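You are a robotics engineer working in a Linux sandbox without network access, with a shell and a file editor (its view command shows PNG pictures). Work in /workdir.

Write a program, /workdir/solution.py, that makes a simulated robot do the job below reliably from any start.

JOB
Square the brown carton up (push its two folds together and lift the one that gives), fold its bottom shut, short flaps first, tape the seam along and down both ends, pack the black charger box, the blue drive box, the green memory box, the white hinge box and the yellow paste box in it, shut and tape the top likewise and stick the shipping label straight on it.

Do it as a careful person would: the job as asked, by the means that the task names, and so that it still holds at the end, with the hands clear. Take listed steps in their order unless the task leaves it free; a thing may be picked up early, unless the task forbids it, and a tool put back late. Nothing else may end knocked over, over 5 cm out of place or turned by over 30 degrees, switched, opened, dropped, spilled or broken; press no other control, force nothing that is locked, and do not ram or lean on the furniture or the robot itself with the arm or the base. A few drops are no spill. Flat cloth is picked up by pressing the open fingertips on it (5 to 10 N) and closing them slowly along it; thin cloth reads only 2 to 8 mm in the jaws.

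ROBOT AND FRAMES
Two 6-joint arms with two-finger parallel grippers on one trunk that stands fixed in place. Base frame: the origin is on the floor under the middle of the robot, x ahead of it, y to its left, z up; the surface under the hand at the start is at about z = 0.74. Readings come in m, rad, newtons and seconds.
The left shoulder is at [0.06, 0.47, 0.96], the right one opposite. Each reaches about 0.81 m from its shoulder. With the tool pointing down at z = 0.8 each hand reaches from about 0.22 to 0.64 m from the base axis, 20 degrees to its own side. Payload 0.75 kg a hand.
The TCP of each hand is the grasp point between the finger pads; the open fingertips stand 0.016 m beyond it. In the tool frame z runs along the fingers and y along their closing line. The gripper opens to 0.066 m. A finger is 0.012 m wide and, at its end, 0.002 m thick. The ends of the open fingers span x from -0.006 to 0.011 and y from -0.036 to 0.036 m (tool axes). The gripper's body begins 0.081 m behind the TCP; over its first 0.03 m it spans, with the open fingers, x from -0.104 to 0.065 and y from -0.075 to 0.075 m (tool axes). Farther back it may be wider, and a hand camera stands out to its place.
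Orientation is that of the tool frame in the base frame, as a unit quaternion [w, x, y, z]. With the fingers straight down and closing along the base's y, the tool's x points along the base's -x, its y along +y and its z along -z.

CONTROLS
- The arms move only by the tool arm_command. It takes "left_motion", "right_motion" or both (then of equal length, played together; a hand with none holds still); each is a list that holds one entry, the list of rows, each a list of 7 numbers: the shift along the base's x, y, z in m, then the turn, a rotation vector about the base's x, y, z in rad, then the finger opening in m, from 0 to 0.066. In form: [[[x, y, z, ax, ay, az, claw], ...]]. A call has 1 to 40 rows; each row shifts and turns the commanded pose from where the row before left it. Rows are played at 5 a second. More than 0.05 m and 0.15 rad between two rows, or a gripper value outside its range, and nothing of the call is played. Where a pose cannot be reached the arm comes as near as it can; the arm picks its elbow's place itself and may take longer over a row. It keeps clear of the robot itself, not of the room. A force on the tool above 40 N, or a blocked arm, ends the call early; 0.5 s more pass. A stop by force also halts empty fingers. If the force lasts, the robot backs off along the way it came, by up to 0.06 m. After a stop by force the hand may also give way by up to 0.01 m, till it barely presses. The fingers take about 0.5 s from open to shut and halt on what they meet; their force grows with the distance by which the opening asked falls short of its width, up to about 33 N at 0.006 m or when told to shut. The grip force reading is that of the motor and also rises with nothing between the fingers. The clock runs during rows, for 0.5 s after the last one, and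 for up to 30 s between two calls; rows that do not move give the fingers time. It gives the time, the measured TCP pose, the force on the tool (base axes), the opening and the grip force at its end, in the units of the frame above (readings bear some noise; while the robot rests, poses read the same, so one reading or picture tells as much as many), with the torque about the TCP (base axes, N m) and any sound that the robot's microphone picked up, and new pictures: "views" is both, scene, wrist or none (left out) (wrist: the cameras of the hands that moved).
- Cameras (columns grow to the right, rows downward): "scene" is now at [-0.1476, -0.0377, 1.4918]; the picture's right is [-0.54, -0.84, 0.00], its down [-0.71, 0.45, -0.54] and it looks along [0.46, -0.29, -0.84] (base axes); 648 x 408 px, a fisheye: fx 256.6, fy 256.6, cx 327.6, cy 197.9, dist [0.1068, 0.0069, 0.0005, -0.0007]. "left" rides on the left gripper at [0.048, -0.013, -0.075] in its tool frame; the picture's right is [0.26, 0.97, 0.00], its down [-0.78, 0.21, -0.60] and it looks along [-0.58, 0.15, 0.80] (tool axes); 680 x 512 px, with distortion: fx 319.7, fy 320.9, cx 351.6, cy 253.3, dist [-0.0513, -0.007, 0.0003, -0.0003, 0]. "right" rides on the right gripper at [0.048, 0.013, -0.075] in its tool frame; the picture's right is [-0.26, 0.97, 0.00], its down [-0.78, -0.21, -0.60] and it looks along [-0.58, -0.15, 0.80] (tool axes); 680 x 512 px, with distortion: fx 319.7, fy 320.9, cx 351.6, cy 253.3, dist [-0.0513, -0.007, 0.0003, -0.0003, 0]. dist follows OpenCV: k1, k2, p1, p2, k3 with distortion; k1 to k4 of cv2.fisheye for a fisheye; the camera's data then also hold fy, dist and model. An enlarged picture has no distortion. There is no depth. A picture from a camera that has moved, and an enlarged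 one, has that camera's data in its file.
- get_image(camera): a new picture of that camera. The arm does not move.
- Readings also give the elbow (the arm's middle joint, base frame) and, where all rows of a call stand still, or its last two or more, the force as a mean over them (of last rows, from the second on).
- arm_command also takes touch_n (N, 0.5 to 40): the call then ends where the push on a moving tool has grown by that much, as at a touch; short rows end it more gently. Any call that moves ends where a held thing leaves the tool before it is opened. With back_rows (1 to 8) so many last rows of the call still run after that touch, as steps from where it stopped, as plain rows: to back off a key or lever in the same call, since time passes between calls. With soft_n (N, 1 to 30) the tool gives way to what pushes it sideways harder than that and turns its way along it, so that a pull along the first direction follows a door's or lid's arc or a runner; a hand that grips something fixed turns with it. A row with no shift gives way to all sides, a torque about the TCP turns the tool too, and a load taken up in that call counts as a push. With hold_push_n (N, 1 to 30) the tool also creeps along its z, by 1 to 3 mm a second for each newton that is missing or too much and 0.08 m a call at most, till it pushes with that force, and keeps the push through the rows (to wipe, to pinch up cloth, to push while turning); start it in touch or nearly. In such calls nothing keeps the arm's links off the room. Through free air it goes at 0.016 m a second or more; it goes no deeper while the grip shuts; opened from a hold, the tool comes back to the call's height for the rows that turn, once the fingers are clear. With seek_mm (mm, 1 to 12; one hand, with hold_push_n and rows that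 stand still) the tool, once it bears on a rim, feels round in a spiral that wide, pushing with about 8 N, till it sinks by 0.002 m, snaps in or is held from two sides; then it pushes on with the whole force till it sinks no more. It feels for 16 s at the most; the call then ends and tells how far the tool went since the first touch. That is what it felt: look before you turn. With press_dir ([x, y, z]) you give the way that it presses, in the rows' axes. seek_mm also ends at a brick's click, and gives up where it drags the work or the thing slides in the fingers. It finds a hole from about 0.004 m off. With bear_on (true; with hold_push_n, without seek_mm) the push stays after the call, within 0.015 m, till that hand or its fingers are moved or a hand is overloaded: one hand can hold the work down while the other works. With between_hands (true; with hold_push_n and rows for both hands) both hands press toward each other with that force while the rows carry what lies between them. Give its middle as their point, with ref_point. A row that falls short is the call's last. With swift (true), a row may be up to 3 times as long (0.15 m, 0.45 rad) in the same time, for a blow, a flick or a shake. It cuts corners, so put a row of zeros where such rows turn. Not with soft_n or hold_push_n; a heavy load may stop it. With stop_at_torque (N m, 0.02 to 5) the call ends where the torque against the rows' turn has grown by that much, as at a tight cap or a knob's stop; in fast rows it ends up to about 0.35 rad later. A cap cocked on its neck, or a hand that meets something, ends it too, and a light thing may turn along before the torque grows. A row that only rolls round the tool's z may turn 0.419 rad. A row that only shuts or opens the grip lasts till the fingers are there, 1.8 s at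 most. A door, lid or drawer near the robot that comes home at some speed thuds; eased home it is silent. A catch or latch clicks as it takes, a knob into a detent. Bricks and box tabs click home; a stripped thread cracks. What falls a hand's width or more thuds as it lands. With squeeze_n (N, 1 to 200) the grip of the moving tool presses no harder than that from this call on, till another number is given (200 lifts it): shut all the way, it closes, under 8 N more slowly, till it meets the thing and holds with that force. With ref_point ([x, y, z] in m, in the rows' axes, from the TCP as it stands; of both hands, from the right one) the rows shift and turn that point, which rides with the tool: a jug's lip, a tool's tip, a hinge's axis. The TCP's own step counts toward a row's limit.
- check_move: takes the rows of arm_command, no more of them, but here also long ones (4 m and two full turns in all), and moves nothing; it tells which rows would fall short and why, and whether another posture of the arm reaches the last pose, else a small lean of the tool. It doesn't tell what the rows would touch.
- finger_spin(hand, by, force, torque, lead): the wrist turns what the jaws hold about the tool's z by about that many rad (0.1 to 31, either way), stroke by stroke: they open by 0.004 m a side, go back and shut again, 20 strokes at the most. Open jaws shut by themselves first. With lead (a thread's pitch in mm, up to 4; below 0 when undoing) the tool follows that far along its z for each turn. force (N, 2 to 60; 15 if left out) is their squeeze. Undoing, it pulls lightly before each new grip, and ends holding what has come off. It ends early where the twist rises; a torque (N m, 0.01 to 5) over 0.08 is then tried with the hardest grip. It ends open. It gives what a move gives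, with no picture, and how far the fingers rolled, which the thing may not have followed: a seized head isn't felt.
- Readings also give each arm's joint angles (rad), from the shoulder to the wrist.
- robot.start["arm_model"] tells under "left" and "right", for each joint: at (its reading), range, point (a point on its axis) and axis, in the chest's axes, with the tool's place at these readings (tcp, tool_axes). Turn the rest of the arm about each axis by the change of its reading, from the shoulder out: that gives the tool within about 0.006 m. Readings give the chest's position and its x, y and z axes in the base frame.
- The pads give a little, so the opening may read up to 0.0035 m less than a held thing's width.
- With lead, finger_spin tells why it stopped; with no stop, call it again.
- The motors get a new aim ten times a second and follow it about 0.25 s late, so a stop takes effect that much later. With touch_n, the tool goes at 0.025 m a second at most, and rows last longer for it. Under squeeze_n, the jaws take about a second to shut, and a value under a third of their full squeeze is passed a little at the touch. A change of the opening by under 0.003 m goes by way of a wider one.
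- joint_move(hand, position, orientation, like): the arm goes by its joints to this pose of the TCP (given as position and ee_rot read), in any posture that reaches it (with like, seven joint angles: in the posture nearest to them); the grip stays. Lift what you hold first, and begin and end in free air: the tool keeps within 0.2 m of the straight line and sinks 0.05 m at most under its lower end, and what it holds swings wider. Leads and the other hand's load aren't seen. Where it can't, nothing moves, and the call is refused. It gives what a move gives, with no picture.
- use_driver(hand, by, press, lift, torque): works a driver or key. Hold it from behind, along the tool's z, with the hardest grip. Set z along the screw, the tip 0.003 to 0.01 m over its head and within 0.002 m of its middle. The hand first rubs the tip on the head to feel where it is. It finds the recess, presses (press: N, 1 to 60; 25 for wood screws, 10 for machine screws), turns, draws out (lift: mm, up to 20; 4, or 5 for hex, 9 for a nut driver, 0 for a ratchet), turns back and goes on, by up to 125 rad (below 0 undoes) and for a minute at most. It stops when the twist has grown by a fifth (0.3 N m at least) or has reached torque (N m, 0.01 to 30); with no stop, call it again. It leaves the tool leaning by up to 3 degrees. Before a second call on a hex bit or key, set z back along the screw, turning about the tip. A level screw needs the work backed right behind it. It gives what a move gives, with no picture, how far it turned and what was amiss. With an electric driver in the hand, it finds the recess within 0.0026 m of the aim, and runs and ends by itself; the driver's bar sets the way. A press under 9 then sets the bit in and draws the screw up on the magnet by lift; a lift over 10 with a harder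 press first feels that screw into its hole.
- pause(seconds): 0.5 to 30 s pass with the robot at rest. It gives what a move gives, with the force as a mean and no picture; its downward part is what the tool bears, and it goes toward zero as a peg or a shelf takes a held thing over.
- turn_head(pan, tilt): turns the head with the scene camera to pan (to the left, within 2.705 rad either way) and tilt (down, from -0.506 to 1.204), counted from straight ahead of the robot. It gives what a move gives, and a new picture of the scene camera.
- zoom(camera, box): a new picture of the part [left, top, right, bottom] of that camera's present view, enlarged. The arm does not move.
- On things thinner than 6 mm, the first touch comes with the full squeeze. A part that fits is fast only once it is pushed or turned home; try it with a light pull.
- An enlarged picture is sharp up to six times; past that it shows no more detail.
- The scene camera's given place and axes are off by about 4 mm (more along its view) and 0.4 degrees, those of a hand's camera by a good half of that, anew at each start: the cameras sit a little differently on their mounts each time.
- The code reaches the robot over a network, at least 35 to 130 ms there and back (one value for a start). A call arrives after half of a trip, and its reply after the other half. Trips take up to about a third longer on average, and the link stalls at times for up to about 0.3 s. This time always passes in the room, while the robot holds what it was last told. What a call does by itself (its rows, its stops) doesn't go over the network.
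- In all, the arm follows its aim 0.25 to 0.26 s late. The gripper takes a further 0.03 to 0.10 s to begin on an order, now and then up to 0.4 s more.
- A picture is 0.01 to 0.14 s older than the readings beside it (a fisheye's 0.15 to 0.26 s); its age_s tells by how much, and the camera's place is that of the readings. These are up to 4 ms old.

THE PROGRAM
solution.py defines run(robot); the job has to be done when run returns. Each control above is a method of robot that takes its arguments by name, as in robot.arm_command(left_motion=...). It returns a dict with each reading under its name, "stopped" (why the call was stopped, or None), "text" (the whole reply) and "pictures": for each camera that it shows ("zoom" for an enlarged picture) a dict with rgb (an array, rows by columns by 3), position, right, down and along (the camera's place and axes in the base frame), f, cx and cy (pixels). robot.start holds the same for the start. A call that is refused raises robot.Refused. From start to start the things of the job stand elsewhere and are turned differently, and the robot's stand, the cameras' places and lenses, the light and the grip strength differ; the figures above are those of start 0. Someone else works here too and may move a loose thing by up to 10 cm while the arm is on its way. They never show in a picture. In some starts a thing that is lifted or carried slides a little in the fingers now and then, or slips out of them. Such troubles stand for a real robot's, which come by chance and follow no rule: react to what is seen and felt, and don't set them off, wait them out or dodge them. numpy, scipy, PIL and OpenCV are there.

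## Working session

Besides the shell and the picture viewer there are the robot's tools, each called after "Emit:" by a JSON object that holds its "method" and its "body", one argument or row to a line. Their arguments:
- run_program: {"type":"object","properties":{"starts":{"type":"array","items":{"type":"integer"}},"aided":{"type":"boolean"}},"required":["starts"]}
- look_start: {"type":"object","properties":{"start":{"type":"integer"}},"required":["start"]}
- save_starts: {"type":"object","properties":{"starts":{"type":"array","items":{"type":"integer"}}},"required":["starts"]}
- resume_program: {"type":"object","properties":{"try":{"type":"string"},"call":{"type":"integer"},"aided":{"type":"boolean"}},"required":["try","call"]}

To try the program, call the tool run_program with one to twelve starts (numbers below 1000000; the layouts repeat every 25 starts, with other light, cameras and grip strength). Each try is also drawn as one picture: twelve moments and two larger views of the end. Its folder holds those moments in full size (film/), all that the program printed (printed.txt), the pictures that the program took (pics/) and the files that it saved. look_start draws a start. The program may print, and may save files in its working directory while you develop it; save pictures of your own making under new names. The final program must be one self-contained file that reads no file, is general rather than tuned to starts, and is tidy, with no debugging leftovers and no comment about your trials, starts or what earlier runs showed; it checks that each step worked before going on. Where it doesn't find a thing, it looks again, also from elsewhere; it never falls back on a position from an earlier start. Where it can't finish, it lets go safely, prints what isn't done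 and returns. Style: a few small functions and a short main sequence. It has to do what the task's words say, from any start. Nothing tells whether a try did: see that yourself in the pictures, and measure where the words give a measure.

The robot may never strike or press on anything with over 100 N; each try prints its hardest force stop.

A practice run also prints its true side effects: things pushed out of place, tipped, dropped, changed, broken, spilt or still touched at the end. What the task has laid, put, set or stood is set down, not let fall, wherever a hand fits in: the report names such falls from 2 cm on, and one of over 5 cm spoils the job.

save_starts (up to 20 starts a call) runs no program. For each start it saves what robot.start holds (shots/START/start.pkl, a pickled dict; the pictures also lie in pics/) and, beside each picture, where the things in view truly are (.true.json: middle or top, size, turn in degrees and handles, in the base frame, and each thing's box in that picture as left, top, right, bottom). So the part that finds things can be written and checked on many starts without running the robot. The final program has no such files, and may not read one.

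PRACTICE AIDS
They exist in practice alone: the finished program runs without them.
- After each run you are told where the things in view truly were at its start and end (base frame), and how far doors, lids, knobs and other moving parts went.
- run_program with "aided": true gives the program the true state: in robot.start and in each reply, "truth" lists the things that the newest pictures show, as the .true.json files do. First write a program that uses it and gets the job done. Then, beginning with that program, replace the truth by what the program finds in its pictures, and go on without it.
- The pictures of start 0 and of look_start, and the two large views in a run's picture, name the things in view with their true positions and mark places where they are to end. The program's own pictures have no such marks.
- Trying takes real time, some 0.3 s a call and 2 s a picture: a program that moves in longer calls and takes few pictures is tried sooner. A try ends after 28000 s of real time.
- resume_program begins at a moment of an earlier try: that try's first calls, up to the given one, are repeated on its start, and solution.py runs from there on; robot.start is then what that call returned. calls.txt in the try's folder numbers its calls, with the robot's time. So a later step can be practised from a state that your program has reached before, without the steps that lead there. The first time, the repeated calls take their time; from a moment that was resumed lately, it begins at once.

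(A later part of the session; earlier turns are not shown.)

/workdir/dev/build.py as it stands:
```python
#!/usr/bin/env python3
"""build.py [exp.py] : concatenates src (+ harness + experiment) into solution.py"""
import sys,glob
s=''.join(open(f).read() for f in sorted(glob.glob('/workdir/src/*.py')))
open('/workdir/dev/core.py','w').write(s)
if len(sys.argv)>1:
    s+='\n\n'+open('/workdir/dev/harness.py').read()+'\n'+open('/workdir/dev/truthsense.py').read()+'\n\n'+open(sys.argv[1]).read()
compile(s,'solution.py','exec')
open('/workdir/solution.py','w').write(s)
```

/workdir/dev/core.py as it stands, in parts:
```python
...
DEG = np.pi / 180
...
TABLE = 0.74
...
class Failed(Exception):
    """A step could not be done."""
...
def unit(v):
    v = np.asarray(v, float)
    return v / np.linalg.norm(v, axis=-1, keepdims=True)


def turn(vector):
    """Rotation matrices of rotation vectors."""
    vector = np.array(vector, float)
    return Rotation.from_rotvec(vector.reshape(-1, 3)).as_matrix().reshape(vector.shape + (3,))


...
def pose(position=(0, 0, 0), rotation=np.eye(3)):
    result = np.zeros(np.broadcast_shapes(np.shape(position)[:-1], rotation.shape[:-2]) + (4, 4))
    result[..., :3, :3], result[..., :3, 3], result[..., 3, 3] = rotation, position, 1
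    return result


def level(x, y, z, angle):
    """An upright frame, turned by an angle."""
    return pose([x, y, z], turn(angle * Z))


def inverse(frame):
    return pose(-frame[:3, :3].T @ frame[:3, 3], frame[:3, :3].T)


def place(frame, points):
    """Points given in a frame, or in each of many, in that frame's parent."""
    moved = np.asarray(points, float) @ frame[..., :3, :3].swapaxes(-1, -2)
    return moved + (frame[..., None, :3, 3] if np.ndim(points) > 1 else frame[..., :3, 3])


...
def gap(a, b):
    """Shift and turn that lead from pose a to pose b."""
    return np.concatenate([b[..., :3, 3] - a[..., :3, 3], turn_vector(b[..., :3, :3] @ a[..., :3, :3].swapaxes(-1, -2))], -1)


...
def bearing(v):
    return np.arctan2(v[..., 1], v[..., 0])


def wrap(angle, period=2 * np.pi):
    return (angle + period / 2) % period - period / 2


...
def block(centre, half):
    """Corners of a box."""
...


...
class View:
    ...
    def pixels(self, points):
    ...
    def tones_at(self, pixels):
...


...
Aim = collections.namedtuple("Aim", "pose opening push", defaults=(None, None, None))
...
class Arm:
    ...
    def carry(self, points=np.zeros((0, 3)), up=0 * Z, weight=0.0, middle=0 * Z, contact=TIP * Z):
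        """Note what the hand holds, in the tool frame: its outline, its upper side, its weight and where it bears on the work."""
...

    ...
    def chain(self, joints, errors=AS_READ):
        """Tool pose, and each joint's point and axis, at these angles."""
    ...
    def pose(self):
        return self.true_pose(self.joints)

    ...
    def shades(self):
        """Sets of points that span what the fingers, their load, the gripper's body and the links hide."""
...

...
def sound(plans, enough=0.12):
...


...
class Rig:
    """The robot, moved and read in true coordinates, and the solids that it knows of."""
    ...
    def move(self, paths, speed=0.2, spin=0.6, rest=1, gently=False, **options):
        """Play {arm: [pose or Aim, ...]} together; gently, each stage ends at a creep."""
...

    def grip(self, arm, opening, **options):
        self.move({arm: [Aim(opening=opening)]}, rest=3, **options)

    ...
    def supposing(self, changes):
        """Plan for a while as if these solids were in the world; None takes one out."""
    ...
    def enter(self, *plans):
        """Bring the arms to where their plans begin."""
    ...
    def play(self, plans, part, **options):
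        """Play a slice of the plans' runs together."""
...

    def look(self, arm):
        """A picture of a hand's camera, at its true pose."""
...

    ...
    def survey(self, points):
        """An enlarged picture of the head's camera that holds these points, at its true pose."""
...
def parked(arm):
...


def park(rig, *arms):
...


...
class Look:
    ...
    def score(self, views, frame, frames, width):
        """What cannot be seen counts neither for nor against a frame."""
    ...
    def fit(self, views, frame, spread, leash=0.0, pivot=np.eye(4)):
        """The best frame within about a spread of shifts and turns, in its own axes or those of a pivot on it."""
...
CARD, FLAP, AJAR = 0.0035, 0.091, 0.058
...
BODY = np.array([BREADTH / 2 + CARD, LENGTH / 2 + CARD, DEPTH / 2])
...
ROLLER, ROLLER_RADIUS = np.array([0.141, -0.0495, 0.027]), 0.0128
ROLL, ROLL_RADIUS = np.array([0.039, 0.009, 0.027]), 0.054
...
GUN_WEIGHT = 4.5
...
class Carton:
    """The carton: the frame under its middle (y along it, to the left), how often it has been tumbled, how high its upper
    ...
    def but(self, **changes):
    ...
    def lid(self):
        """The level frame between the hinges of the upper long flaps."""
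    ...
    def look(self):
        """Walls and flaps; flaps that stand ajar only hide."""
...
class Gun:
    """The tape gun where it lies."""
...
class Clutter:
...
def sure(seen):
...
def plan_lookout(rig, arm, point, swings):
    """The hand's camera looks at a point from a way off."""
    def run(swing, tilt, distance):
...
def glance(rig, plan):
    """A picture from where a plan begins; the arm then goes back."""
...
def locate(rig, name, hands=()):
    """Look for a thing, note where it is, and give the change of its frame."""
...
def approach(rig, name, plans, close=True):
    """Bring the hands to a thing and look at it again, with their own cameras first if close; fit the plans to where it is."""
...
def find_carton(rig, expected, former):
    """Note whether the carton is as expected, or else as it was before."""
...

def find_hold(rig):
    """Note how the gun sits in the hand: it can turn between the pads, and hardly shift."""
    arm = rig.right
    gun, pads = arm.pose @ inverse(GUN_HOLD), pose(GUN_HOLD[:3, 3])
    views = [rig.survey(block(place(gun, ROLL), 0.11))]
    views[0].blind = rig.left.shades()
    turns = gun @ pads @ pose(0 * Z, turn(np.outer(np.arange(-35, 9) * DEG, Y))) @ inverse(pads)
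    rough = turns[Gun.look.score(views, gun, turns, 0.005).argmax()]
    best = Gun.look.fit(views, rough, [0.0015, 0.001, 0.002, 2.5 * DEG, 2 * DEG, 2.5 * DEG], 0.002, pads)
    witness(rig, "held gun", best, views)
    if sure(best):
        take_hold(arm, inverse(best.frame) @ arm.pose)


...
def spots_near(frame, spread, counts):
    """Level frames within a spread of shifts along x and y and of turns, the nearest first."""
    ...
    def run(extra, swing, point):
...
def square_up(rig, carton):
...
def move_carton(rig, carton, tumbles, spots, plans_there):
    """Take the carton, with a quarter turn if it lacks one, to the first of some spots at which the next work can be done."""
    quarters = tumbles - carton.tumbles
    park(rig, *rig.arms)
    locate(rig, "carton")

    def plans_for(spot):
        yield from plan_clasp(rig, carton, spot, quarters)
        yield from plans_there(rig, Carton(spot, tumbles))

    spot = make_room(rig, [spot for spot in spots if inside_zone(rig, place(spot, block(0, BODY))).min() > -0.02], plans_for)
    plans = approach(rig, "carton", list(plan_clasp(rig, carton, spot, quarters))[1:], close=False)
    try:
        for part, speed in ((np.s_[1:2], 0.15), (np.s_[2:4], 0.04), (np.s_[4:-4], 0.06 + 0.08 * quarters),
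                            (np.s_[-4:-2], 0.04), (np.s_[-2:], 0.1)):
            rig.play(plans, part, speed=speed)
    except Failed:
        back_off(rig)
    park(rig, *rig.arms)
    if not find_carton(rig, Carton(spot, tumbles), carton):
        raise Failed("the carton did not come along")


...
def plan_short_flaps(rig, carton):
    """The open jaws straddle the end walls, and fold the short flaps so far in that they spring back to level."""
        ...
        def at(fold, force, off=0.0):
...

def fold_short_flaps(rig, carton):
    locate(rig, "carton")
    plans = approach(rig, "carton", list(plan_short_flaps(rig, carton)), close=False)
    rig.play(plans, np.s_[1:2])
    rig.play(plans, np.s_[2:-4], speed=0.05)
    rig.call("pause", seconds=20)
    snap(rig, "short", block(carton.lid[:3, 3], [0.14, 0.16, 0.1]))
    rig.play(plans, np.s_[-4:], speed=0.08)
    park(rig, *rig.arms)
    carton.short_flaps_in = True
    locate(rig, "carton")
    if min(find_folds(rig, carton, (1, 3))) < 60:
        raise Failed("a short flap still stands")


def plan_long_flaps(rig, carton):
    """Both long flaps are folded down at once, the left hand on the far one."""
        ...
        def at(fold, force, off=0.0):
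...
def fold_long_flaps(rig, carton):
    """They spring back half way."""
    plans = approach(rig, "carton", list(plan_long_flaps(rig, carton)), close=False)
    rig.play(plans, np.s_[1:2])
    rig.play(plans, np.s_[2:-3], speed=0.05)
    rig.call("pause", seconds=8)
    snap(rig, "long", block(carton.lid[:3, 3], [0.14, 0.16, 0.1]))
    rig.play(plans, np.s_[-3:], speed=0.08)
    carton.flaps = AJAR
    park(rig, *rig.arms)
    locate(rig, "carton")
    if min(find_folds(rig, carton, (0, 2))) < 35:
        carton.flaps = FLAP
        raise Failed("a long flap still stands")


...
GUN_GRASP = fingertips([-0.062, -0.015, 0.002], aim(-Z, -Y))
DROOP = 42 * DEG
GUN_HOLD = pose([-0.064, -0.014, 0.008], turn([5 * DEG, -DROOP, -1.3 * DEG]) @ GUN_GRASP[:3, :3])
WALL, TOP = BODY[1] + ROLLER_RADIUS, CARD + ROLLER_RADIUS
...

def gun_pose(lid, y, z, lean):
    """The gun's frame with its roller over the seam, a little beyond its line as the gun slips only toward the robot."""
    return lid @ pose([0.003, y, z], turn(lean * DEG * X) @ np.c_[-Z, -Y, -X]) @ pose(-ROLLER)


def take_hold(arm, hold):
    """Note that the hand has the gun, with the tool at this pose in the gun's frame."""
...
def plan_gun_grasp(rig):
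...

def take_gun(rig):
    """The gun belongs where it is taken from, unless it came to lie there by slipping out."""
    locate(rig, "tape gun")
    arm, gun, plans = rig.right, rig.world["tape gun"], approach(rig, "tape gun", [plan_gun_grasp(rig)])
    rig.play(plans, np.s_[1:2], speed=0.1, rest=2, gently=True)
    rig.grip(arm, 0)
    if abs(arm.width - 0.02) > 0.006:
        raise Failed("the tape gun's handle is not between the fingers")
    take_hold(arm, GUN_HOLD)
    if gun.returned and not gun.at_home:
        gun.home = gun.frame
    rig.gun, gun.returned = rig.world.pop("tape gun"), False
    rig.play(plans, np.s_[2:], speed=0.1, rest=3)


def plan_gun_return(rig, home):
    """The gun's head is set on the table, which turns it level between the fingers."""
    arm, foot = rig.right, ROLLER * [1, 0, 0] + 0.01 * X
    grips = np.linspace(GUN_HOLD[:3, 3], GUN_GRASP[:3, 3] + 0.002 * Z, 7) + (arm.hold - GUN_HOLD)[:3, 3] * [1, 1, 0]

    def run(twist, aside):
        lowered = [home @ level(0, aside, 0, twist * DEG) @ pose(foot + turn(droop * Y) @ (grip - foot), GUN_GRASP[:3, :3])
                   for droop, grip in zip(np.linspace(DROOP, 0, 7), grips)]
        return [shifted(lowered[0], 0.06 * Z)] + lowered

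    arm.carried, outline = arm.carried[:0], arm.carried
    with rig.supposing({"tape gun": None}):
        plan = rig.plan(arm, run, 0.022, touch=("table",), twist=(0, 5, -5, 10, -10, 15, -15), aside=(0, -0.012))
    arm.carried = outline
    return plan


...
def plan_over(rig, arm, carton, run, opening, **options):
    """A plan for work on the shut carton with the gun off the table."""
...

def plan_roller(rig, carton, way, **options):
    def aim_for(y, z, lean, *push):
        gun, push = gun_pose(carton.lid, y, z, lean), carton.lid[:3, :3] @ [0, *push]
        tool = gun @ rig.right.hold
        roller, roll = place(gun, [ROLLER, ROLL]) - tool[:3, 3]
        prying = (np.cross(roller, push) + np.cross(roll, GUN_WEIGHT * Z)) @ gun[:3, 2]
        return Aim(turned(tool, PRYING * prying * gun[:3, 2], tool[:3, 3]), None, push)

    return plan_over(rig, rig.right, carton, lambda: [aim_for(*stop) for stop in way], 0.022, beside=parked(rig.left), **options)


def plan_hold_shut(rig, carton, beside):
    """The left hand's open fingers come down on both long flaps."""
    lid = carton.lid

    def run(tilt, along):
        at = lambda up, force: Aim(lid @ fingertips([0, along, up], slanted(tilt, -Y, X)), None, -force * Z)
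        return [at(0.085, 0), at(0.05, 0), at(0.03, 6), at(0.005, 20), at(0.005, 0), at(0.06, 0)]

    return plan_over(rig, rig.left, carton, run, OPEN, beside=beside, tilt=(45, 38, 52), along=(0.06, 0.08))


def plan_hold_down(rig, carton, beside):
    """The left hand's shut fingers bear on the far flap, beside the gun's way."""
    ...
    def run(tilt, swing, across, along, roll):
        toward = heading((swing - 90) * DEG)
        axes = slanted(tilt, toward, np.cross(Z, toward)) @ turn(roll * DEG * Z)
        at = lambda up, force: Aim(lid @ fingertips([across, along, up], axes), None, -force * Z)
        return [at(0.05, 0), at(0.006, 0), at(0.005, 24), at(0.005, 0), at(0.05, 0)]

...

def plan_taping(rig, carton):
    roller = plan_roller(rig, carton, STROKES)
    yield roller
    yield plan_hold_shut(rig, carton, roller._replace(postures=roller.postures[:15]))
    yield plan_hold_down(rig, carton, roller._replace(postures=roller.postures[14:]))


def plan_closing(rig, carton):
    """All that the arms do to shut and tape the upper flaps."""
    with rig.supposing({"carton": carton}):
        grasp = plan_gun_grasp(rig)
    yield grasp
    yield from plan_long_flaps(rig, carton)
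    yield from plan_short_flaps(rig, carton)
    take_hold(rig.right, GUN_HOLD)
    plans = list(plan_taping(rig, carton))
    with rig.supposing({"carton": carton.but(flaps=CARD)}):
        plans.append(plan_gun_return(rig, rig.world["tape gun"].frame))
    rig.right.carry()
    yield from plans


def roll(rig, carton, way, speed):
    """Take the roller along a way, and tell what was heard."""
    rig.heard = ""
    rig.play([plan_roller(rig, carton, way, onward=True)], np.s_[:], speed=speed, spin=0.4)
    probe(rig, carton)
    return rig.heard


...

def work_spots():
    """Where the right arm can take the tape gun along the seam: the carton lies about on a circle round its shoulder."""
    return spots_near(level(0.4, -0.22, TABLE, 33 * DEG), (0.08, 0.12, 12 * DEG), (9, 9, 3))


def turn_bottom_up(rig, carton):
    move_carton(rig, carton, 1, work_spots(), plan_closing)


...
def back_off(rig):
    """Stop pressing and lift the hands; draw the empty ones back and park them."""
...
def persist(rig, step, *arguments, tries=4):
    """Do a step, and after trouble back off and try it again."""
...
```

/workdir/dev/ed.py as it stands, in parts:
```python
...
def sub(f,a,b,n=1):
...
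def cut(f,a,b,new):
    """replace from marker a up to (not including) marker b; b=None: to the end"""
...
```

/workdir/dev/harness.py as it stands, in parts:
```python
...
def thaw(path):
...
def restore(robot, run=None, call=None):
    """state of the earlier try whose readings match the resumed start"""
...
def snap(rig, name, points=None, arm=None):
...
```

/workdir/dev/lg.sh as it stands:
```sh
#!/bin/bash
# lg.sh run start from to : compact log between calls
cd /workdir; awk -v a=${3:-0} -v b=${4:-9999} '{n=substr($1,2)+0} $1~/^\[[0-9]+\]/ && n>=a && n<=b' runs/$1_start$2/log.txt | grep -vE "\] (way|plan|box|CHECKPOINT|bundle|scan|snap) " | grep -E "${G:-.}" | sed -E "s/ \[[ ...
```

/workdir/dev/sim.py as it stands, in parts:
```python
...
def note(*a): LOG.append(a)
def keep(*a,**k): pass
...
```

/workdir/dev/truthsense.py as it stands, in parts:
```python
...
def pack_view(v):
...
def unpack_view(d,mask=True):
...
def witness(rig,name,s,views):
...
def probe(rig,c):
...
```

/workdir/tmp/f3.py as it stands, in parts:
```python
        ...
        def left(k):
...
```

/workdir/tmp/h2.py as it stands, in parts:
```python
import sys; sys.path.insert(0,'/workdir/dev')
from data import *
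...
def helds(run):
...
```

```bash
cd /workdir; cp -r src tmp/src071; cat > tmp/e1.py <<'E'
import sys; sys.path.insert(0,'/workdir/dev')
from ed import *
cut('70',"GUN_HOLD = pose(","def gun_pose",'''GUN_HOLD = pose([-0.0625, -0.014, 0.007], turn([5.3 * DEG, -DROOP, -1 * DEG]) @ GUN_GRASP[:3, :3])
# How far the gun twists between the pads per N m that pries them.
PRYING = 5 * DEG
WALL, TOP = BODY[1] + ROLLER_RADIUS, CARD + ROLLER_RADIUS
# A stroke of the roller in the lid's frame: its push, its way through the air, and the stops that it rolls through.
# A place is y, z and the gun's lean in degrees. The stops lie so close that the tape spans a stretch where it does not take.
Stroke = collections.namedtuple("Stroke", "push way stops")
UP_THE_END = Stroke(5.5 * Y, [(-0.19, -0.02, 30), (-0.16, -0.036, 38)], [(-WALL, -0.04, 38), (-WALL, -0.006, 38)])
ONTO_THE_TOP = Stroke(-9 * Z, [(-WALL - 0.003, 0.016, 36), (-0.133, 0.032, 30), (-0.106, 0.03, 12)], [(-0.106, TOP, 8), (-0.07, TOP, 4)])
ALONG = Stroke(-9 * Z, [], [(y, TOP, -8 - 130 * y) for y in np.linspace(-0.057, 0.116, 6)])
DOWN_THE_END = Stroke(-5.5 * Y, [(0.118, TOP + 0.005, -26), (0.13, TOP + 0.005, -44), (0.145, 0.012, -56)],
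                      [(WALL, -0.011, -60), (WALL, -0.045, -60)])
CUT = [(0.144, -0.045, -57), (0.148, -0.056, -46), (0.17, -0.052, -28), (0.185, 0.06, -28)]


''')
cut('70',"def take_gun","def plan_gun_return",'''def take_gun(rig):
    """It is lifted with a light grip, so that it droops. It belongs where it is taken from, unless it came there by slipping out."""
    locate(rig, "tape gun")
    arm, gun, plans = rig.right, rig.world["tape gun"], approach(rig, "tape gun", [plan_gun_grasp(rig)])
    rig.play(plans, np.s_[1:2], speed=0.1, rest=2, gently=True)
    rig.grip(arm, 0, squeeze=22)
    if abs(arm.width - 0.02) > 0.006:
        raise Failed("the tape gun's handle is not between the fingers")
    take_hold(arm, GUN_HOLD)
    if gun.returned and not gun.at_home:
        gun.home = gun.frame
    rig.gun, gun.returned = rig.world.pop("tape gun"), False
    rig.play(plans, np.s_[2:], speed=0.1, rest=3)
    rig.grip(arm, 0)


''')
sub('20','''    def grip(self, arm, opening, **options):
        self.move({arm: [Aim(opening=opening)]}, rest=3, **options)''','''    def grip(self, arm, opening, squeeze=200):
        self.move({arm: [Aim(opening=opening)]}, rest=3 if squeeze > 40 else 7, squeeze_n=squeeze)''')
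cut('70',"def plan_roller","def plan_hold_shut",'''def plan_roller(rig, carton, way, push=0 * Z, offset=0 * Z, **options):
    def aim_for(stop):
        gun, force = gun_pose(carton.lid @ pose(offset), *stop), carton.lid[:3, :3] @ push
        tool = gun @ rig.right.hold
        roller, roll = place(gun, [ROLLER, ROLL]) - tool[:3, 3]
        prying = (np.cross(roller, force) + np.cross(roll, GUN_WEIGHT * Z)) @ tool[:3, 2]
        return Aim(tool @ level(0, 0, 0, PRYING * prying), None, force)

    return plan_over(rig, rig.right, carton, lambda: map(aim_for, way), 0.022, beside=parked(rig.left), **options)


def places_of(*strokes):
    return [each for stroke in strokes for each in stroke.way + stroke.stops]


''')
sub('70',"at(0.03, 6), at(0.005, 20)","at(0.03, 6), at(0.005, 23)")
sub('70',"at(0.005, 24)","at(0.005, 26)")
cut('70',"def plan_taping","def plan_closing",'''def plan_taping(rig, carton):
    first, second = places_of(UP_THE_END, ONTO_THE_TOP), places_of(ALONG, DOWN_THE_END) + CUT
    yield plan_roller(rig, carton, first + second)
    yield plan_hold_shut(rig, carton, plan_roller(rig, carton, first))
    yield plan_hold_down(rig, carton, plan_roller(rig, carton, second))


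''')
cut('70',"def roll(",None,'''def roll(rig, carton, way, push=0 * Z, offset=0 * Z):
    """Take the roller along a way while the left hand braces the carton against it; tell whether tape was heard to run."""
    plan = plan_roller(rig, carton, way, push, offset, onward=True)
    if plan.score < -0.1:
        raise Failed("the tape gun cannot follow the seam")
    brace = Aim(push=rig.left.push * Z - 0.7 * push[1] * carton.lid[:3, 1])
    rig.heard = ""
    rig.move({rig.right: plan.run, rig.left: [brace] * len(way)}, speed=0.035 if push.any() else 0.06, spin=0.4)
    probe(rig, carton)
    return "rip" in rig.heard


def sunk(arm, push):
    """How far the roller has gone beyond its aim, as a shift in the axes in which its push is given."""
    return unit(push) * np.clip(place(arm.pose - arm.goal, arm.contact) @ unit(arm.push), 0, 0.005)


def land(rig, carton, stroke, stop):
    """Set the roller on at a stop, harder and deeper and then to either side, till the tape takes.

    Gives the push and the offset with which to roll on."""
    clear = -0.007 * unit(stroke.push)
    for aside in np.outer((0, 0.007, -0.007), X):
        roll(rig, carton, [stop], offset=aside + clear)
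        locate(rig, "carton")
        if stroke is not UP_THE_END:
            find_hold(rig, 3.5 * DEG)
        roll(rig, carton, [stop], offset=aside + clear / 2)
        offset = aside
        for share in (1, 1.2, 1.4, 1.6):
            taken = roll(rig, carton, [stop], share * stroke.push, offset)
            offset = offset + sunk(rig.right, stroke.push)
            if taken:
                return (share + 0.1) * stroke.push, offset
        roll(rig, carton, [stop], offset=aside + clear)
    note("no rip at", stop)
    return 1.3 * stroke.push, 0 * Z


def lay_tape(rig, carton, stroke):
    """Roll through a stroke's stops, and land anew wherever the tape has not come along."""
    if stroke.way:
        roll(rig, carton, stroke.way)
    push, offset = land(rig, carton, stroke, stroke.stops[0])
    for stop in stroke.stops[1:]:
        if roll(rig, carton, [stop], push, offset):
            offset = offset + sunk(rig.right, push)
        else:
            push, offset = land(rig, carton, stroke, stop)


def lay_strip(rig, carton):
    """Roll one strip up the right end wall, along the seam and down the left end wall, and cut it."""
    first, shut, _ = plan_taping(rig, carton)
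    first, shut = approach(rig, "carton", [first, shut], close=False)
    find_hold(rig, 0.8 * DEG)
    rig.play([shut], np.s_[1:4], speed=0.05, rest=2)
    carton.flaps = CARD
    lay_tape(rig, carton, UP_THE_END)
    lay_tape(rig, carton, ONTO_THE_TOP)
    roll(rig, carton, ONTO_THE_TOP.stops[-1:], offset=0.005 * Z)
    rig.play([shut], np.s_[4:], speed=0.1)
    down = plan_hold_down(rig, carton, plan_roller(rig, carton, places_of(ALONG, DOWN_THE_END) + CUT, onward=True))
    rig.enter(down)
    rig.play([down], np.s_[1:3], speed=0.05)
    lay_tape(rig, carton, ALONG)
    lay_tape(rig, carton, DOWN_THE_END)
    roll(rig, carton, CUT)
    rig.play([down], np.s_[3:], speed=0.1)


def seam_views(rig, carton):
    """Pictures of the top by the head, and of each end wall by a hand."""
    yield rig.survey(carton.corners)
    for arm in rig.arms:
        wall = place(carton.lid, [0, arm.side * BODY[1], -0.01])
        square = wrap(bearing(-arm.side * carton.lid[:3, 1]) - bearing(wall - arm.shoulder)) / DEG
        plan = plan_lookout(rig, arm, wall, square + np.array([0, -20, 20, -40, 40]))
        if sound([plan]):
            yield glance(rig, plan)


def bare_places(carton, views):
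    """Those places along the seam, and down to 3 cm on the end walls, that are no more orange than the card beside them."""
    places = np.array([[0, y, CARD] for y in np.linspace(-0.11, 0.11, 12)]
                      + [[0, side * BODY[1], -depth] for side in (-1, 1) for depth in (0.015, 0.031)])
    normals = np.where(places[:, 2:] > 0, Z, np.sign(places) * Y) @ carton.lid[:3, :3].T
    across = place(carton.lid, places[:, None] + np.outer((-0.036, -0.012, 0.012, 0.036), X))
    orange = np.full(len(places), np.nan)
    for view in views:
        _, red, yellow = np.einsum("pkt,k->tp", view.tones_at(view.pixels(across)), [-0.5, 0.5, 0.5, -0.5])
        faced = (unit(view.eye - across[:, 1]) * normals).sum(1) > 0.25
        orange = np.fmax(orange, np.where(faced, red + np.maximum(yellow, 0) / 2, np.nan))
    note("orange", np.round(orange * 100))
    return places[orange < 0.1]


def tape_seam(rig, carton):
    make_ready(rig, carton, plan_gun_work)
    try:
        take_gun(rig)
        locate(rig, "carton")
        lay_strip(rig, carton)
    except Failed:
        carton.flaps = AJAR
        back_off(rig)
        raise
    finally:
        if "tape gun" not in rig.world:
            persist(rig, put_gun_back)
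    locate(rig, "carton")
    views = list(seam_views(rig, carton))
    keep("tape", dict(carton=carton, views=[pack_view(v) for v in views]))
    if len(bare_places(carton, views)):
        raise Failed("the tape has a gap or a short end")
''')
cut('70',"def plan_closing","def roll(",'''def plan_gun_work(rig, carton):
    """All that the arms do to take the gun, tape the carton and lay the gun back."""
    with rig.supposing({"carton": carton}):
        grasp = plan_gun_grasp(rig)
    yield grasp
    take_hold(rig.right, GUN_HOLD)
    plans = list(plan_taping(rig, carton))
    with rig.supposing({"carton": carton.but(flaps=CARD)}):
        plans.append(plan_gun_return(rig, rig.world["tape gun"].frame))
    rig.right.carry()
    yield from plans


def plan_closing(rig, carton):
    """All that the arms do to shut and tape the upper flaps."""
    return itertools.chain(plan_long_flaps(rig, carton), plan_short_flaps(rig, carton), plan_gun_work(rig, carton))


''')
cut('50',"def find_hold",None,'''def find_hold(rig, play):
    """Note how the gun sits in the hand: it can turn on the pads, twist between them by some play, and hardly shift."""
    arm = rig.right
    views = [rig.survey(block(place(arm.pose @ inverse(GUN_HOLD), ROLL), 0.11))]
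    views[0].blind = rig.left.shades()
    gun = arm.pose @ level(0, 0, 0, -play / 2) @ inverse(GUN_HOLD)
    best = Gun.look.fit(views, gun, [0.0015, 0.0007, 0.0015, 0.5 * DEG, 0.5 * play, play], 0.004, GUN_HOLD)
    if not sure(best):
        turns = arm.pose @ pose(0 * Z, turn(np.outer(np.arange(-8, 48) * DEG, Y))) @ inverse(GUN_HOLD)
        rough = turns[Gun.look.score(views, gun, turns, 0.006).argmax()]
        best = Gun.look.fit(views, rough, [0.005, 0.001, 0.005, DEG, 3 * DEG, 4 * DEG], 0.002, GUN_HOLD)
    witness(rig, "held gun", best, views)
    if sure(best):
        if np.linalg.norm(gap(gun, best.frame)[3:]) > 16 * DEG:
            raise Failed("the tape gun has turned in the fingers")
        take_hold(arm, inverse(best.frame) @ arm.pose)
''')
sub('60','''        yield from plans_there(rig, Carton(spot, tumbles))
''','''        yield from plans_there(rig, arrived(spot))
''')
sub('60','''    quarters = tumbles - carton.tumbles
    park(rig, *rig.arms)
''','''    quarters = tumbles - carton.tumbles
    arrived = lambda spot: Carton(spot, tumbles) if quarters else carton.but(frame=spot)
    park(rig, *rig.arms)
''')
sub('60','''    if not find_carton(rig, Carton(spot, tumbles), carton):
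        raise Failed("the carton did not come along")
''','''    expected = arrived(spot)
    if not find_carton(rig, expected, carton):
        raise Failed("the carton did not come along")
    carton.frame = expected.frame


def work_spots():
    """Where the right arm can take the tape gun along the seam: the carton lies about on a circle round its shoulder."""
    return spots_near(level(0.4, -0.22, TABLE, 33 * DEG), (0.08, 0.12, 12 * DEG), (9, 9, 3))


def make_ready(rig, carton, plans_there):
    """Look at the carton, and slide it to a better place if the next work cannot be done where it is."""
    locate(rig, "carton")
    if not sound(plans_there(rig, carton), 0.01):
        move_carton(rig, carton, carton.tumbles, work_spots(), plans_there)
        rig.world["carton"] = carton
''')
cut('90',"def work_spots","def turn_bottom_up","")
sub('60','''def fold_short_flaps(rig, carton):
    locate(rig, "carton")
''','''def fold_short_flaps(rig, carton):
    make_ready(rig, carton, plan_short_flaps)
''')
sub('60','''    """They spring back half way."""
''','''    """They spring back half way."""
    make_ready(rig, carton, plan_long_flaps)
''')
E
python3 tmp/e1.py; python3 dev/build.py; cat > tmp/h5.py <<'E'
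import sys; sys.path.insert(0,'/workdir/dev'); sys.path.insert(0,'/workdir/tmp')
from h2 import *
import core
E=collections.defaultdict(list)
for s,k,a,b in helds('071'):
    B=thaw(b)
    if B['true'] is None: continue
    tool=B['old']@B['hold']; V=[unpack_view(d) for d in B['views']]
    class A: pose=tool; hold=GUN_HOLD; shades=lambda s:[]; carry=lambda *a:0
    class R: right=A(); left=A(); survey=lambda s,p:V[0]
    r=R(); got=[]
    find_hold.__globals__['witness']=lambda rig,n,best,v:got.append(best)
    try: find_hold(r,(.8 if k==1 else 3.5)*DEG); res=''
    except Failed as e: res='FAILED'
    e=1000*(place(inverse(B['true'])@tool@inverse(r.right.hold),ROLLER)-ROLLER)
    if res or not sure(got[0]) or abs(e[2])>6: print(s,k,res,'%.2f'%got[0].share,np.round(e))
    else: E[k].append(e)
for k in (1,2,3,4): e=np.array(E[k]); print(k,np.round(e.mean(0),1),np.round(e.std(0),1))
E
python3 tmp/h5.py
```

```text
36 1 FAILED 0.45 [ -34.   -6. -127.]
36 2 FAILED 0.49 [ -34.   -5. -126.]
36 3 FAILED 0.44 [ -33.   -6. -126.]
36 3  0.30 [-0.  4. -1.]
45 3  0.25 [-3. -8. -8.]
45 3  0.30 [  0.   8. -14.]
46 1  0.22 [ -33.   -4. -129.]
46 2  0.19 [ -33.   -4. -129.]
46 3 FAILED 0.44 [ -32.    1. -130.]
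46 1  0.24 [ -30.   -5. -125.]
46 2  0.20 [ -29.   -6. -123.]
46 3 FAILED 0.43 [ -27.   -1. -121.]
46 3  0.29 [ -2. -16.  -9.]
48 3  0.27 [  2.   7. -15.]
1 [ 1.5  1.6 -1.2] [1.5 4.6 2.1]
2 [ 0.8  3.9 -2.2] [0.9 3.  1.4]
3 [ 1.1  1.9 -1.2] [1.6 2.1 1.9]
4 [ 1.6  3.7 -1.2] [0.9 1.9 1.5]
```

```bash
cd /workdir; cat > tmp/e2.py <<'E'
import sys; sys.path.insert(0,'/workdir/dev')
from ed import *
cut('50',"def find_hold",None,'''def find_hold(rig, play):
    """Note how the gun sits in the hand: it can turn on the pads, twist between them by some play, and hardly shift."""
    arm = rig.right
    views = [rig.survey(block(place(arm.pose @ inverse(GUN_HOLD), ROLL), 0.11))]
    views[0].blind = rig.left.shades()
    gun = lambda raised: arm.pose @ pose(0 * Z, turn([0, raised, -play / 2])) @ inverse(GUN_HOLD)
    best = Gun.look.fit(views, gun(play / 4), [0.0015, 0.0007, 0.0015, 0.5 * DEG, play / 2, play], 0.004, GUN_HOLD)
    if not sure(best):
        loose = [Gun.look.fit(views, gun(raised * DEG), [0.006, 0.001, 0.006, DEG, 4 * DEG, 4 * DEG], 0.002, GUN_HOLD)
                 for raised in (0, 12, 24, 34, 42)]
        best = max(best, *filter(sure, loose), best, key=lambda seen: seen.score)
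    witness(rig, "held gun", best, views)
    if np.linalg.norm(gap(gun(0), best.frame)[3:]) > 16 * DEG:
        raise Failed("the tape gun has turned in the fingers")
    if best.share > 0.22:
        take_hold(arm, inverse(best.frame) @ arm.pose)
''')
sub('50','max(best, *filter(sure, loose), best, key','max([best, *filter(sure, loose)], key')
E
python3 tmp/e2.py; python3 dev/build.py; time python3 tmp/h5.py
```

```text
36 1 FAILED 0.44 [ -34.   -6. -127.]
36 2 FAILED 0.50 [ -34.   -5. -126.]
36 3 FAILED 0.46 [ -33.   -6. -126.]
45 3  0.24 [-1.  3.  2.]
45 3  0.24 [ 2. 13. -5.]
46 1 FAILED 0.47 [ -33.   -4. -129.]
46 2 FAILED 0.49 [ -33.   -4. -129.]
46 3 FAILED 0.46 [ -32.    1. -130.]
46 1 FAILED 0.47 [ -30.   -5. -125.]
46 2 FAILED 0.51 [ -29.   -6. -123.]
46 3 FAILED 0.45 [ -27.   -1. -121.]
46 3  0.30 [ 1.  5. -4.]
48 3  0.28 [ 1.  5. -3.]
1 [ 1.4  1.  -1. ] [1.5 4.2 2.1]
2 [ 0.7  3.6 -2.1] [0.9 2.8 1.4]
3 [ 1.   2.1 -1.2] [1.6 2.3 1.8]
4 [ 1.7  3.9 -1.1] [0.9 1.8 1.6]
real	0m34.481s
user	0m34.029s
sys	0m0.641s
```

```bash
cd /workdir; for s in 47 33 44 36 45 30 32; do echo "== $s"; G='.' W=175 dev/lg.sh 071 $s 47 62 | grep -vE "SEE|STEP|room" | head -9 | sed -E 's/p\[[^]]*\]//g' | awk 'NR>=3 && NR<=8' ; done
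```

```text
== 47
[49] t89 L  e[2 0 5] F[-7 7 10] w4.6 R  e[-3 0 5] F[-12 -6 22] w30.0 
[50] t93 L  e[2 -1 3] F[1 18 5] w6.0 R  e[0 0 0] F[-3 -16 2] w32.2 
[51] t97 L  e[5 1 4] F[3 -1 2] w4.8 R  e[9 -64 -24] F[1 0 2] w34.8 stopped in row 20 (right hand): the arm was blocked (hand on something out
[52] t98 L  e[-1 1 -1] F[0 -1 0] w4.5 R  e[9 -64 -25] F[0 1 1] w30.5 
[53] t99 L  e[-1 1 -1] F[-1 -1 0] w4.5 R  e[0 0 0] F[0 0 0] w30.5 
[54] t100 L  e[0 0 0] F[0 0 -1] w4.5 R  e[0 0 0] F[-1 0 0] w30.5 
== 33
[49] t102 L  e[2 -1 5] F[-1 6 6] w3.1 R  e[-2 0 4] F[-6 0 16] w29.1 
[50] t105 L  e[2 0 2] F[-2 21 6] w4.9 R  e[1 -1 1] F[5 -19 -1] w32.4 
[51] t109 L  e[3 -1 4] F[-1 2 4] w3.8 R  e[11 -54 -39] F[-2 -1 0] w30.3 stopped in row 16 (left hand): the held thing left the tool; the co
[52] t110 L  e[1 0 0] F[0 -1 -1] w3.5 R  e[11 -54 -39] F[-1 -2 1] w30.4 
[53] t111 L  e[1 0 0] F[0 -1 0] w3.5 R  e[0 -1 0] F[0 -2 -2] w30.3 
[54] t112 L  e[0 0 0] F[0 0 1] w3.3 R  e[0 -2 0] F[-1 -2 0] w30.3 
== 44
[49] t87 R  e[-2 2 4] F[-6 -4 14] w30.0 
[50] t91 L  e[0 -2 2] F[0 18 5] w7.0 R  e[-3 1 -2] F[-2 -18 1] w32.4 
[51] t96 L  e[3 -1 4] F[0 1 4] w5.9 R  e[12 -128 -48] F[2 -1 1] w30.0 stopped in row 20 (right hand): the arm was blocked (hand on something
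[52] t96 L  e[0 0 0] F[2 -1 0] w4.8 R  e[11 -128 -49] F[0 0 1] w30.0 
[53] t97 L  e[0 0 0] F[1 0 0] w4.8 R  e[0 0 0] F[0 0 -1] w30.0 
[54] t98 L  e[0 0 0] F[0 -1 0] w4.8 R  e[0 0 0] F[1 0 0] w30.0 
== 36
[49] t104 R  e[-2 0 5] F[-10 -5 25] w30.4 
[50] t108 L  e[2 0 0] F[2 16 4] w6.5 R  e[-1 -1 -1] F[-2 -18 0] w32.2 
[51] t112 L  e[3 4 2] F[-1 1 4] w5.9 R  e[8 -66 -25] F[1 0 1] w31.9 stopped in row 19 (right hand): the arm was blocked (hand on something o
[52] t113 L  e[0 0 0] F[1 -1 0] w5.0 R  e[8 -65 -25] F[0 0 2] w30.0 
[53] t114 L  e[1 -1 0] F[1 -2 -1] w5.0 R  e[-1 0 0] F[0 0 0] w30.0 
[54] t115 L  e[0 0 0] F[0 0 -1] w5.0 R  e[-1 0 0] F[0 0 -1] w30.0 
== 45
[49] t89 L  e[2 -1 4] F[-4 4 6] w3.9 R  e[0 0 5] F[-12 -6 26] w29.8 
[50] t93 L  e[4 4 -1] F[2 21 7] w1.0 R  e[0 -1 0] F[-5 -19 2] w33.6 
[51] t100 L  e[4 4 -2] F[-4 9 3] w2.8 R  e[0 -2 5] F[-5 -11 14] w30.5 
[52] t103 L  e[1 1 1] F[1 -1 -2] w3.9 
[53] t106 R  e[2 -3 7] F[-6 -8 15] w29.9 
[54] t122 L  e[2 1 6] F[2 -1 -2] w3.9 R  e[3 -2 7] F[-4 -6 14] w29.8 {seconds: 16}
== 30
[49] t102 L  e[-1 -2 4] F[0 0 8] w36.3 
[50] t108 L  e[0 0 1] F[0 0 -2] w36.3 
[52] t112 L  e[2 1 0] F[0 0 -2] w65.9 
[53] aside white hinge box
[54] t117 R  e[-1 2 0] F[-8 -4 0] w65.9 
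[56] t120 R  e[0 3 2] F[0 0 1] w65.9 
== 32
[49] t87 L  e[1 1 4] F[-6 5 7] w3.0 R  e[-1 0 5] F[-9 -5 21] w29.7 
[50] t90 L  e[2 3 -1] F[2 20 4] w1.0 R  e[-1 -1 -1] F[-4 -18 2] w32.4 
[51] t96 L  e[2 4 -2] F[0 12 3] w.8 R  e[0 2 6] F[-4 -10 12] w30.8 
[52] t101 L  e[2 5 -1] F[-2 7 4] w2.4 R  e[1 -1 5] F[2 -4 11] w29.9 
[53] t104 L  e[1 4 0] F[0 0 -2] w3.0 
[54] t106 R  e[2 -4 7] F[-7 -7 13] w30.0 
```

```bash
cd /workdir; for s in 47 33 44 36 45 32 37 39 46 48 49 30; do echo "== $s"; grep -E "plan_squaring.*(left_run|right_run)" runs/071_start$s/log.txt | awk -F'[][]' '$2<75' | tail -2 | sed -E 's/plan_squaring.<locals>.//' | cut -c1-130; done; grep -h "^\[51\]" runs/071_start{47,33}/log.txt | cut -c1-600
```

```text
== 47
[63] plan left_run left 0.3921 {'tilt': 30, 'along': -0.018, 'roll': 1, 'swing': 12}
[63] plan right_run right 0.9737 {'tilt': 22, 'along': 0, 'roll': 1, 'swing': 0}
== 33
[63] plan left_run left 0.3394 {'tilt': 36, 'along': -0.035, 'roll': 1, 'swing': 12}
[63] plan right_run right 0.3275 {'tilt': 17, 'along': -0.018, 'roll': 1, 'swing': -24}
== 44
[63] plan left_run left 0.4288 {'tilt': 30, 'along': 0, 'roll': -1, 'swing': 0}
[63] plan right_run right 0.7823 {'tilt': 17, 'along': 0, 'roll': 1, 'swing': 0}
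== 36
[72] plan left_run left 0.2725 {'tilt': 30, 'along': 0, 'roll': 1, 'swing': 12}
[72] plan right_run right 0.3454 {'tilt': 22, 'along': -0.018, 'roll': 1, 'swing': -24}
== 45
[43] plan left_run left 0.4357 {'tilt': 30, 'along': 0, 'roll': 1, 'swing': 24}
[43] plan right_run right 0.9688 {'tilt': 22, 'along': 0, 'roll': 1, 'swing': 0}
== 32
[43] plan left_run left 0.3861 {'tilt': 30, 'along': 0, 'roll': 1, 'swing': 24}
[43] plan right_run right 0.9694 {'tilt': 22, 'along': 0, 'roll': 1, 'swing': 0}
== 37
[43] plan left_run left 0.8789 {'tilt': 36, 'along': 0, 'roll': 1, 'swing': -12}
[43] plan right_run right 0.9284 {'tilt': 17, 'along': 0, 'roll': 1, 'swing': 0}
== 39
[43] plan left_run left 0.4291 {'tilt': 30, 'along': -0.018, 'roll': 1, 'swing': 0}
[43] plan right_run right 0.8099 {'tilt': 22, 'along': 0, 'roll': 1, 'swing': -24}
== 46
[43] plan left_run left 0.8061 {'tilt': 30, 'along': 0, 'roll': 1, 'swing': -12}
[43] plan right_run right 0.9725 {'tilt': 22, 'along': 0, 'roll': 1, 'swing': 0}
== 48
[43] plan left_run left 0.3579 {'tilt': 30, 'along': -0.035, 'roll': 1, 'swing': 24}
[43] plan right_run right 0.9742 {'tilt': 22, 'along': -0.018, 'roll': 1, 'swing': 0}
== 49
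[61] plan left_run left 0.1448 {'tilt': 42, 'along': 0, 'roll': 1, 'swing': 24}
[61] plan left_run left 0.1448 {'tilt': 42, 'along': 0, 'roll': 1, 'swing': 24}
== 30
[43] plan left_run left 0.8067 {'tilt': 36, 'along': 0, 'roll': 1, 'swing': -24}
[43] plan right_run right 0.7842 {'tilt': 22, 'along': 0, 'roll': 1, 'swing': 24}
[51] t97  L p[0.473 0.098 0.761] e[5 1 4] r0.6 F[ 3 -1  2] w4.8 [0.6 0.8 1.5 0.7 0.5 0.2] R p[ 0.45  -0.302  0.889] e[  9 -64 -24] r3.6 F[1 0 2] w34.8 [0.3 0.3 1.9 0.3 0.9 0.2]  stopped in row 20 (right hand): the arm was blocked (hand on something outside); the commanded pose is now the measured one
[51] t109  L p[ 0.325 -0.134  0.76 ] e[ 3 -1  4] r1.0 F[-1  2  4] w3.8 [ 1.2  1.   1.2 -0.7  0.3  2.4] R p[ 0.381 -0.519  0.872] e[ 11 -54 -39] r1.3 F[-2 -1  0] w30.3 [-0.3  0.2  2.1  0.3  1.1 -0.7]  stopped in row 16 (left hand): the held thing left the tool; the commanded pose is now the measured one
```

```bash
cd /workdir; for s in 47 44 36; do echo "== $s"; G='.' W=175 dev/lg.sh 071 $s 55 100 | grep -E "SEE carton|stopped|TROUBLE|STEP|room|seconds" | sed -E 's/p\[[^]]*\]//g' | head -12; done; diff <(sed -n '/^def raise_fold/,/^def set_creases/p' runs/070_start19/solution.py) <(sed -n '/^def raise_fold/,/^def set_creases/p' src/60_carton.py)
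```

```text
== 47
[62] SEE carton h .12 .49 moved 0 0 0 .0 err ? lean 88 {}
[62] TROUBLE the carton does not stand square
[63] SEE carton h .13 .50 moved 0 0 0 .0 err ? lean 88 {}
[63] room .3921
[66] SEE carton h .13 .50 moved 0 -0 0 .0 err ? lean 88 {rw: 2.0, lw: 2.0, bw: 178.0, lbf: .2, rtf: -.1, rbf: -.0}
[75] t172 L  e[1 2 3] F[2 -2 0] w3.8 R  e[5 -4 6] F[-2 -5 11] w29.9 {seconds: 16}
[79] SEE carton h .14 .52 moved 0 0 0 .0 err ? lean 0 {}
[80] STEP 1 turn it bottom up
[81] SEE carton h .14 .53 moved -1 -1 0 .2 err ? lean 0 {}
[81] room .5492
[90] SEE carton lrh .18 .50 moved 0 0 0 .1 err ? lean 0 {rw: 91.0, lw: 91.0, lbf: .2, rbf: -.0, rtf: -.1, ltf: .2, bw: 89.1}
== 44
[62] SEE carton h .12 .47 moved 0 0 0 .0 err ? lean 88 {}
[62] TROUBLE the carton does not stand square
[63] SEE carton h .12 .47 moved 0 -0 0 .0 err ? lean 88 {}
[63] room .4227
[69] SEE carton lh .17 .44 moved 2 -1 0 .1 err 2 2 0 .0 lean 88 {rw: 2.0, lw: 2.0, bw: 178.0, rbf: -.1, ltf: .2, lbf: .2, bbf: .5}
[77] t176 L  e[1 1 3] F[3 -1 -1] w4.0 R  e[6 -5 7] F[-2 -6 11] w30.1 {seconds: 16}
[83] SEE carton h .16 .56 moved 0 0 0 .0 err ? lean 0 {}
[84] STEP 1 turn it bottom up
[85] SEE carton h .16 .56 moved 1 -0 0 .1 err ? lean 0 {}
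[85] room .6765
[94] SEE carton lrh .20 .51 moved 0 -0 0 .1 err 1 0 0 .1 lean 0 {lw: 89.6, rw: 89.6, rbf: -.0, lbf: .1, ltf: .1, rtf: -.0, bw: 90.4, bbf: .3}
== 36
[62] SEE carton h .13 .49 moved 0 0 0 .0 err ? lean 88 {}
[62] TROUBLE the carton does not stand square
[63] SEE carton h .12 .48 moved -0 1 0 .0 err ? lean 88 {}
[72] room .2725
[75] SEE carton h .12 .48 moved 0 -1 0 .0 err 1 1 0 .0 lean 88 {rw: 2.0, lw: 2.0, bw: 178.0, rbf: -.1, lbf: .2, ltf: .2, bbf: .5}
[80] t195 L  e[3 4 1] F[-1 1 4] w4.1 R  e[10 -67 -25] F[0 0 2] w41.6 stopped in row 19 (right hand): the arm was blocked (hand on something 
[91] SEE carton h .12 .47 moved 0 0 0 .0 err ? lean 88 {}
[91] TROUBLE the carton does not stand square
[92] SEE carton h .12 .46 moved -0 0 0 .0 err ? lean 88 {}
```

```bash
cd /workdir; ls runs/071_start44/ck_* | head -3; cat > dev/e.py <<'E'
def main(robot):
    rig=restore(robot,'071_start44',42)
    move=Rig.move
    def mv(self,paths,**k):
        n=len(next(iter(paths.values())))
        if n>=16 and len(paths)==2:
            for a in range(0,n,2):
                try: move(self,{arm:p[a:a+2] for arm,p in paths.items()},**{**k,'rest':0})
                finally:
                    note('cmd-off',[np.round(gap(arm.reading,arm.command)[:3]*1000) for arm in self.arms])
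                    if a in(4,8,10): snap(self,'r',self.world['carton'].but(lean=40).corners); snap(self,'rw',arm=self.right); snap(self,'lw',arm=self.left)
            raise KeyboardInterrupt
        move(self,paths,**k)
    Rig.move=mv
    try: square_up(rig,rig.world['carton'])
    except KeyboardInterrupt: pass
E
python3 dev/build.py dev/e.py
```

```text
runs/071_start44/ck_108.pkl
runs/071_start44/ck_124.pkl
runs/071_start44/ck_142.pkl
```

```bash
cd /workdir; ls runs/071_start44/ | grep ck_ | sort -t_ -k2 -n | head -3
```

```text
ck_42.pkl
ck_84.pkl
ck_108.pkl
```

Emit:
{"method": "resume_program", "body": {
  "try": "071_start44",
  "call": 42,
  "aided": true
}}

```text
start 44: the program ran to its end; ended at 98 s after 30 calls; force stops 0; side effects: none; picture: runs/072_start44/film.png
truly, at the start (base frame, m): brown carton middle [0.46, -0.025, 0.742], turned -90.0 degrees; black charger box middle [0.313, 0.214, 0.758], turned -87.0 degrees; brown carton inside top [0.415, -0.025, 0.833], turned -90.0 degrees; blue drive box middle [0.425, 0.274, 0.751], turned 50.0 degrees; green memory box middle [0.642, 0.118, 0.749], turned -72.0 degrees; white hinge box middle [0.668, -0.095, 0.754], turned 164.0 degrees; yellow paste box middle [0.648, -0.287, 0.751], turned -82.0 degrees; shipping label middle [0.558, 0.25, 0.815], turned -90.0 degrees; label feeder middle [0.581, 0.25, 0.777], turned -90.0 degrees; lithium cell middle [0.396, 0.393, 0.755], turned 90.0 degrees; brown carton back bottom flap middle [0.364, -0.205, 0.752], turned to 0.0 degrees (shut 90.0, open 0.0); lithium cell middle [0.434, 0.393, 0.755], turned -90.0 degrees; lithium cell middle [0.472, 0.393, 0.755], turned -90.0 degrees; lithium cell middle [0.51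, 0.393, 0.755], turned -90.0 degrees; brown carton back wall middle [0.46, -0.205, 0.752], turned to 178.0 degrees (shut 90.0, open 0.0); brown carton front bottom flap middle [0.364, -0.025, 0.742], turned to 0.0 degrees (shut 90.0, open 0.0)
truly, at the end (base frame, m): brown carton middle [0.465, -0.026, 0.742], turned -88.0 degrees; black charger box middle [0.313, 0.214, 0.758], turned -87.0 degrees; brown carton inside top [0.42, -0.028, 0.833], turned -88.0 degrees; blue drive box middle [0.425, 0.274, 0.751], turned 50.0 degrees; green memory box middle [0.642, 0.118, 0.749], turned -72.0 degrees; white hinge box middle [0.668, -0.095, 0.754], turned 164.0 degrees; yellow paste box middle [0.648, -0.287, 0.751], turned -82.0 degrees; shipping label middle [0.558, 0.25, 0.815], turned -90.0 degrees; lithium cell middle [0.396, 0.477, 0.755], turned -90.0 degrees; lithium cell middle [0.434, 0.477, 0.755], turned -90.0 degrees; red tape gun middle [0.454, -0.466, 0.769], turned 10.0 degrees; lithium cell middle [0.396, 0.393, 0.755], turned 90.0 degrees; lithium cell middle [0.472, 0.477, 0.755], turned 90.0 degrees; lithium cell middle [0.434, 0.393, 0.755], turned -90.0 degrees; lithium cell middle [0.51, 0.477, 0.755], turned 90.0 degrees; lithium cell middle [0.472, 0.393, 0.755], turned -90.0 degrees
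truly, parts that move: brown carton back bottom flap turns from 90 (shut) to 0 (open) degrees: 0 at the start, 0 to 0.4 on the way, 0.4 at the end; brown carton back wall turns from 90 (shut) to 0 (open) degrees: 178 at the start, 178 to 178 on the way, 178 at the end; brown carton front bottom flap turns from 90 (shut) to 0 (open) degrees: 0 at the start, 0 to 0 on the way, 0 at the end; brown carton left bottom flap turns from 90 (shut) to 0 (open) degrees: 0 at the start, 0 to 0.2 on the way, 0.2 at the end; brown carton left wall turns from 90 (shut) to 0 (open) degrees: 2 at the start, 2 to 2 on the way, 2 at the end; brown carton back top flap turns from 90 (shut) to 0 (open) degrees: 0 at the start, 0 to 0.4 on the way, 0.4 at the end; brown carton front top flap turns from 90 (shut) to 0 (open) degrees: 0 at the start, 0 to 0 on the way, -0 at the end; brown carton left top flap turns from 90 (shut) to 0 (open) degrees: 0 at the start, 0 to 0.2 on the way, 0.2 at the end
ERR step 0 call 72 the carton does not stand square ['run', 'main', 'square_up']
```

```bash
cd /workdir; G='.' W=200 dev/lg.sh 072 44 46 66 | sed -E 's/p\[[^]]*\]//g'; python3 dev/mont.py tmp/a.png 3 0.6 runs/072_start44/s0*_*.png; ls runs/072_start44/s0*
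```

```text
[46] SEE carton h .12 .49 moved -1 -1 0 .4 err 1 2 0 .2 lean 88 {lw: 2.0, bw: 178.0, rbf: -.0, ltf: .0, lbf: .0, btf: .0, bbf: .0}
[47] t68 L  e[1 2 0] F[-3 2 2] w4.9 R  e[-3 2 -1] F[0 0 2] w30.0 
[48] t70 L  e[1 1 3] F[-4 3 4] w5.0 R  e[-2 1 1] F[-1 0 6] w30.0 
[49] t71 R  e[-2 1 4] F[-7 -3 13] w29.7 
[50] t74 L  e[0 -3 2] F[1 17 3] w6.9 R  e[-4 1 -1] F[-5 -18 2] w32.7 
[51] t75 L  e[0 -3 2] F[0 18 5] w6.9 R  e[-5 -1 -4] F[-1 -17 -2] w32.6 
[51] cmd-off [array([-28., -45., 13.]), array([-3., 47., 23.])]
[52] t77 L  e[0 -2 2] F[0 19 8] w7.0 R  e[-4 -7 -6] F[-1 -18 -1] w32.5 
[52] cmd-off [array([-26., -42., 13.]), array([-5., 49., 23.])]
[53] t78 L  e[0 -2 2] F[-4 20 11] w7.0 R  e[-1 -15 -6] F[-1 -19 0] w32.5 
[53] cmd-off [array([-22., -38., 12.]), array([-8., 52., 22.])]
[57] t80 L  e[1 -1 3] F[-3 17 13] w7.0 R  e[5 -27 -6] F[-1 -22 2] w33.2 
[57] cmd-off [array([-19., -34., 11.]), array([-15., 60., 21.])]
[58] t82 L  e[2 0 4] F[-2 2 4] w5.9 R  e[13 -43 -9] F[3 -1 2] w30.2 stopped in row 4 (right hand): the arm was blocked (hand on something outside); the commanded pos
[59] t83 L  e[0 0 0] F[0 0 -1] w5.0 R  e[13 -43 -10] F[1 0 0] w30.3 
[60] t84 L  e[0 -1 0] F[-1 0 -1] w5.0 R  e[0 0 0] F[0 0 -1] w30.3 
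[60] cmd-off [array([6., -4., 14.]), array([4., 2., 11.])]
[64] t85 L  e[0 0 0] F[0 0 -1] w5.0 R  e[0 0 0] F[1 0 0] w30.3 
[65] t86 L  e[0 0 0] F[0 1 0] w5.0 R  e[0 0 0] F[0 0 0] w30.3 
[66] t88 L  e[0 0 0] F[-1 0 0] w17.1 {squeeze_n: 200}
runs/072_start44/s054_r.png
runs/072_start44/s055_rw.png
runs/072_start44/s056_lw.png
runs/072_start44/s061_r.png
runs/072_start44/s062_rw.png
runs/072_start44/s063_lw.png
```

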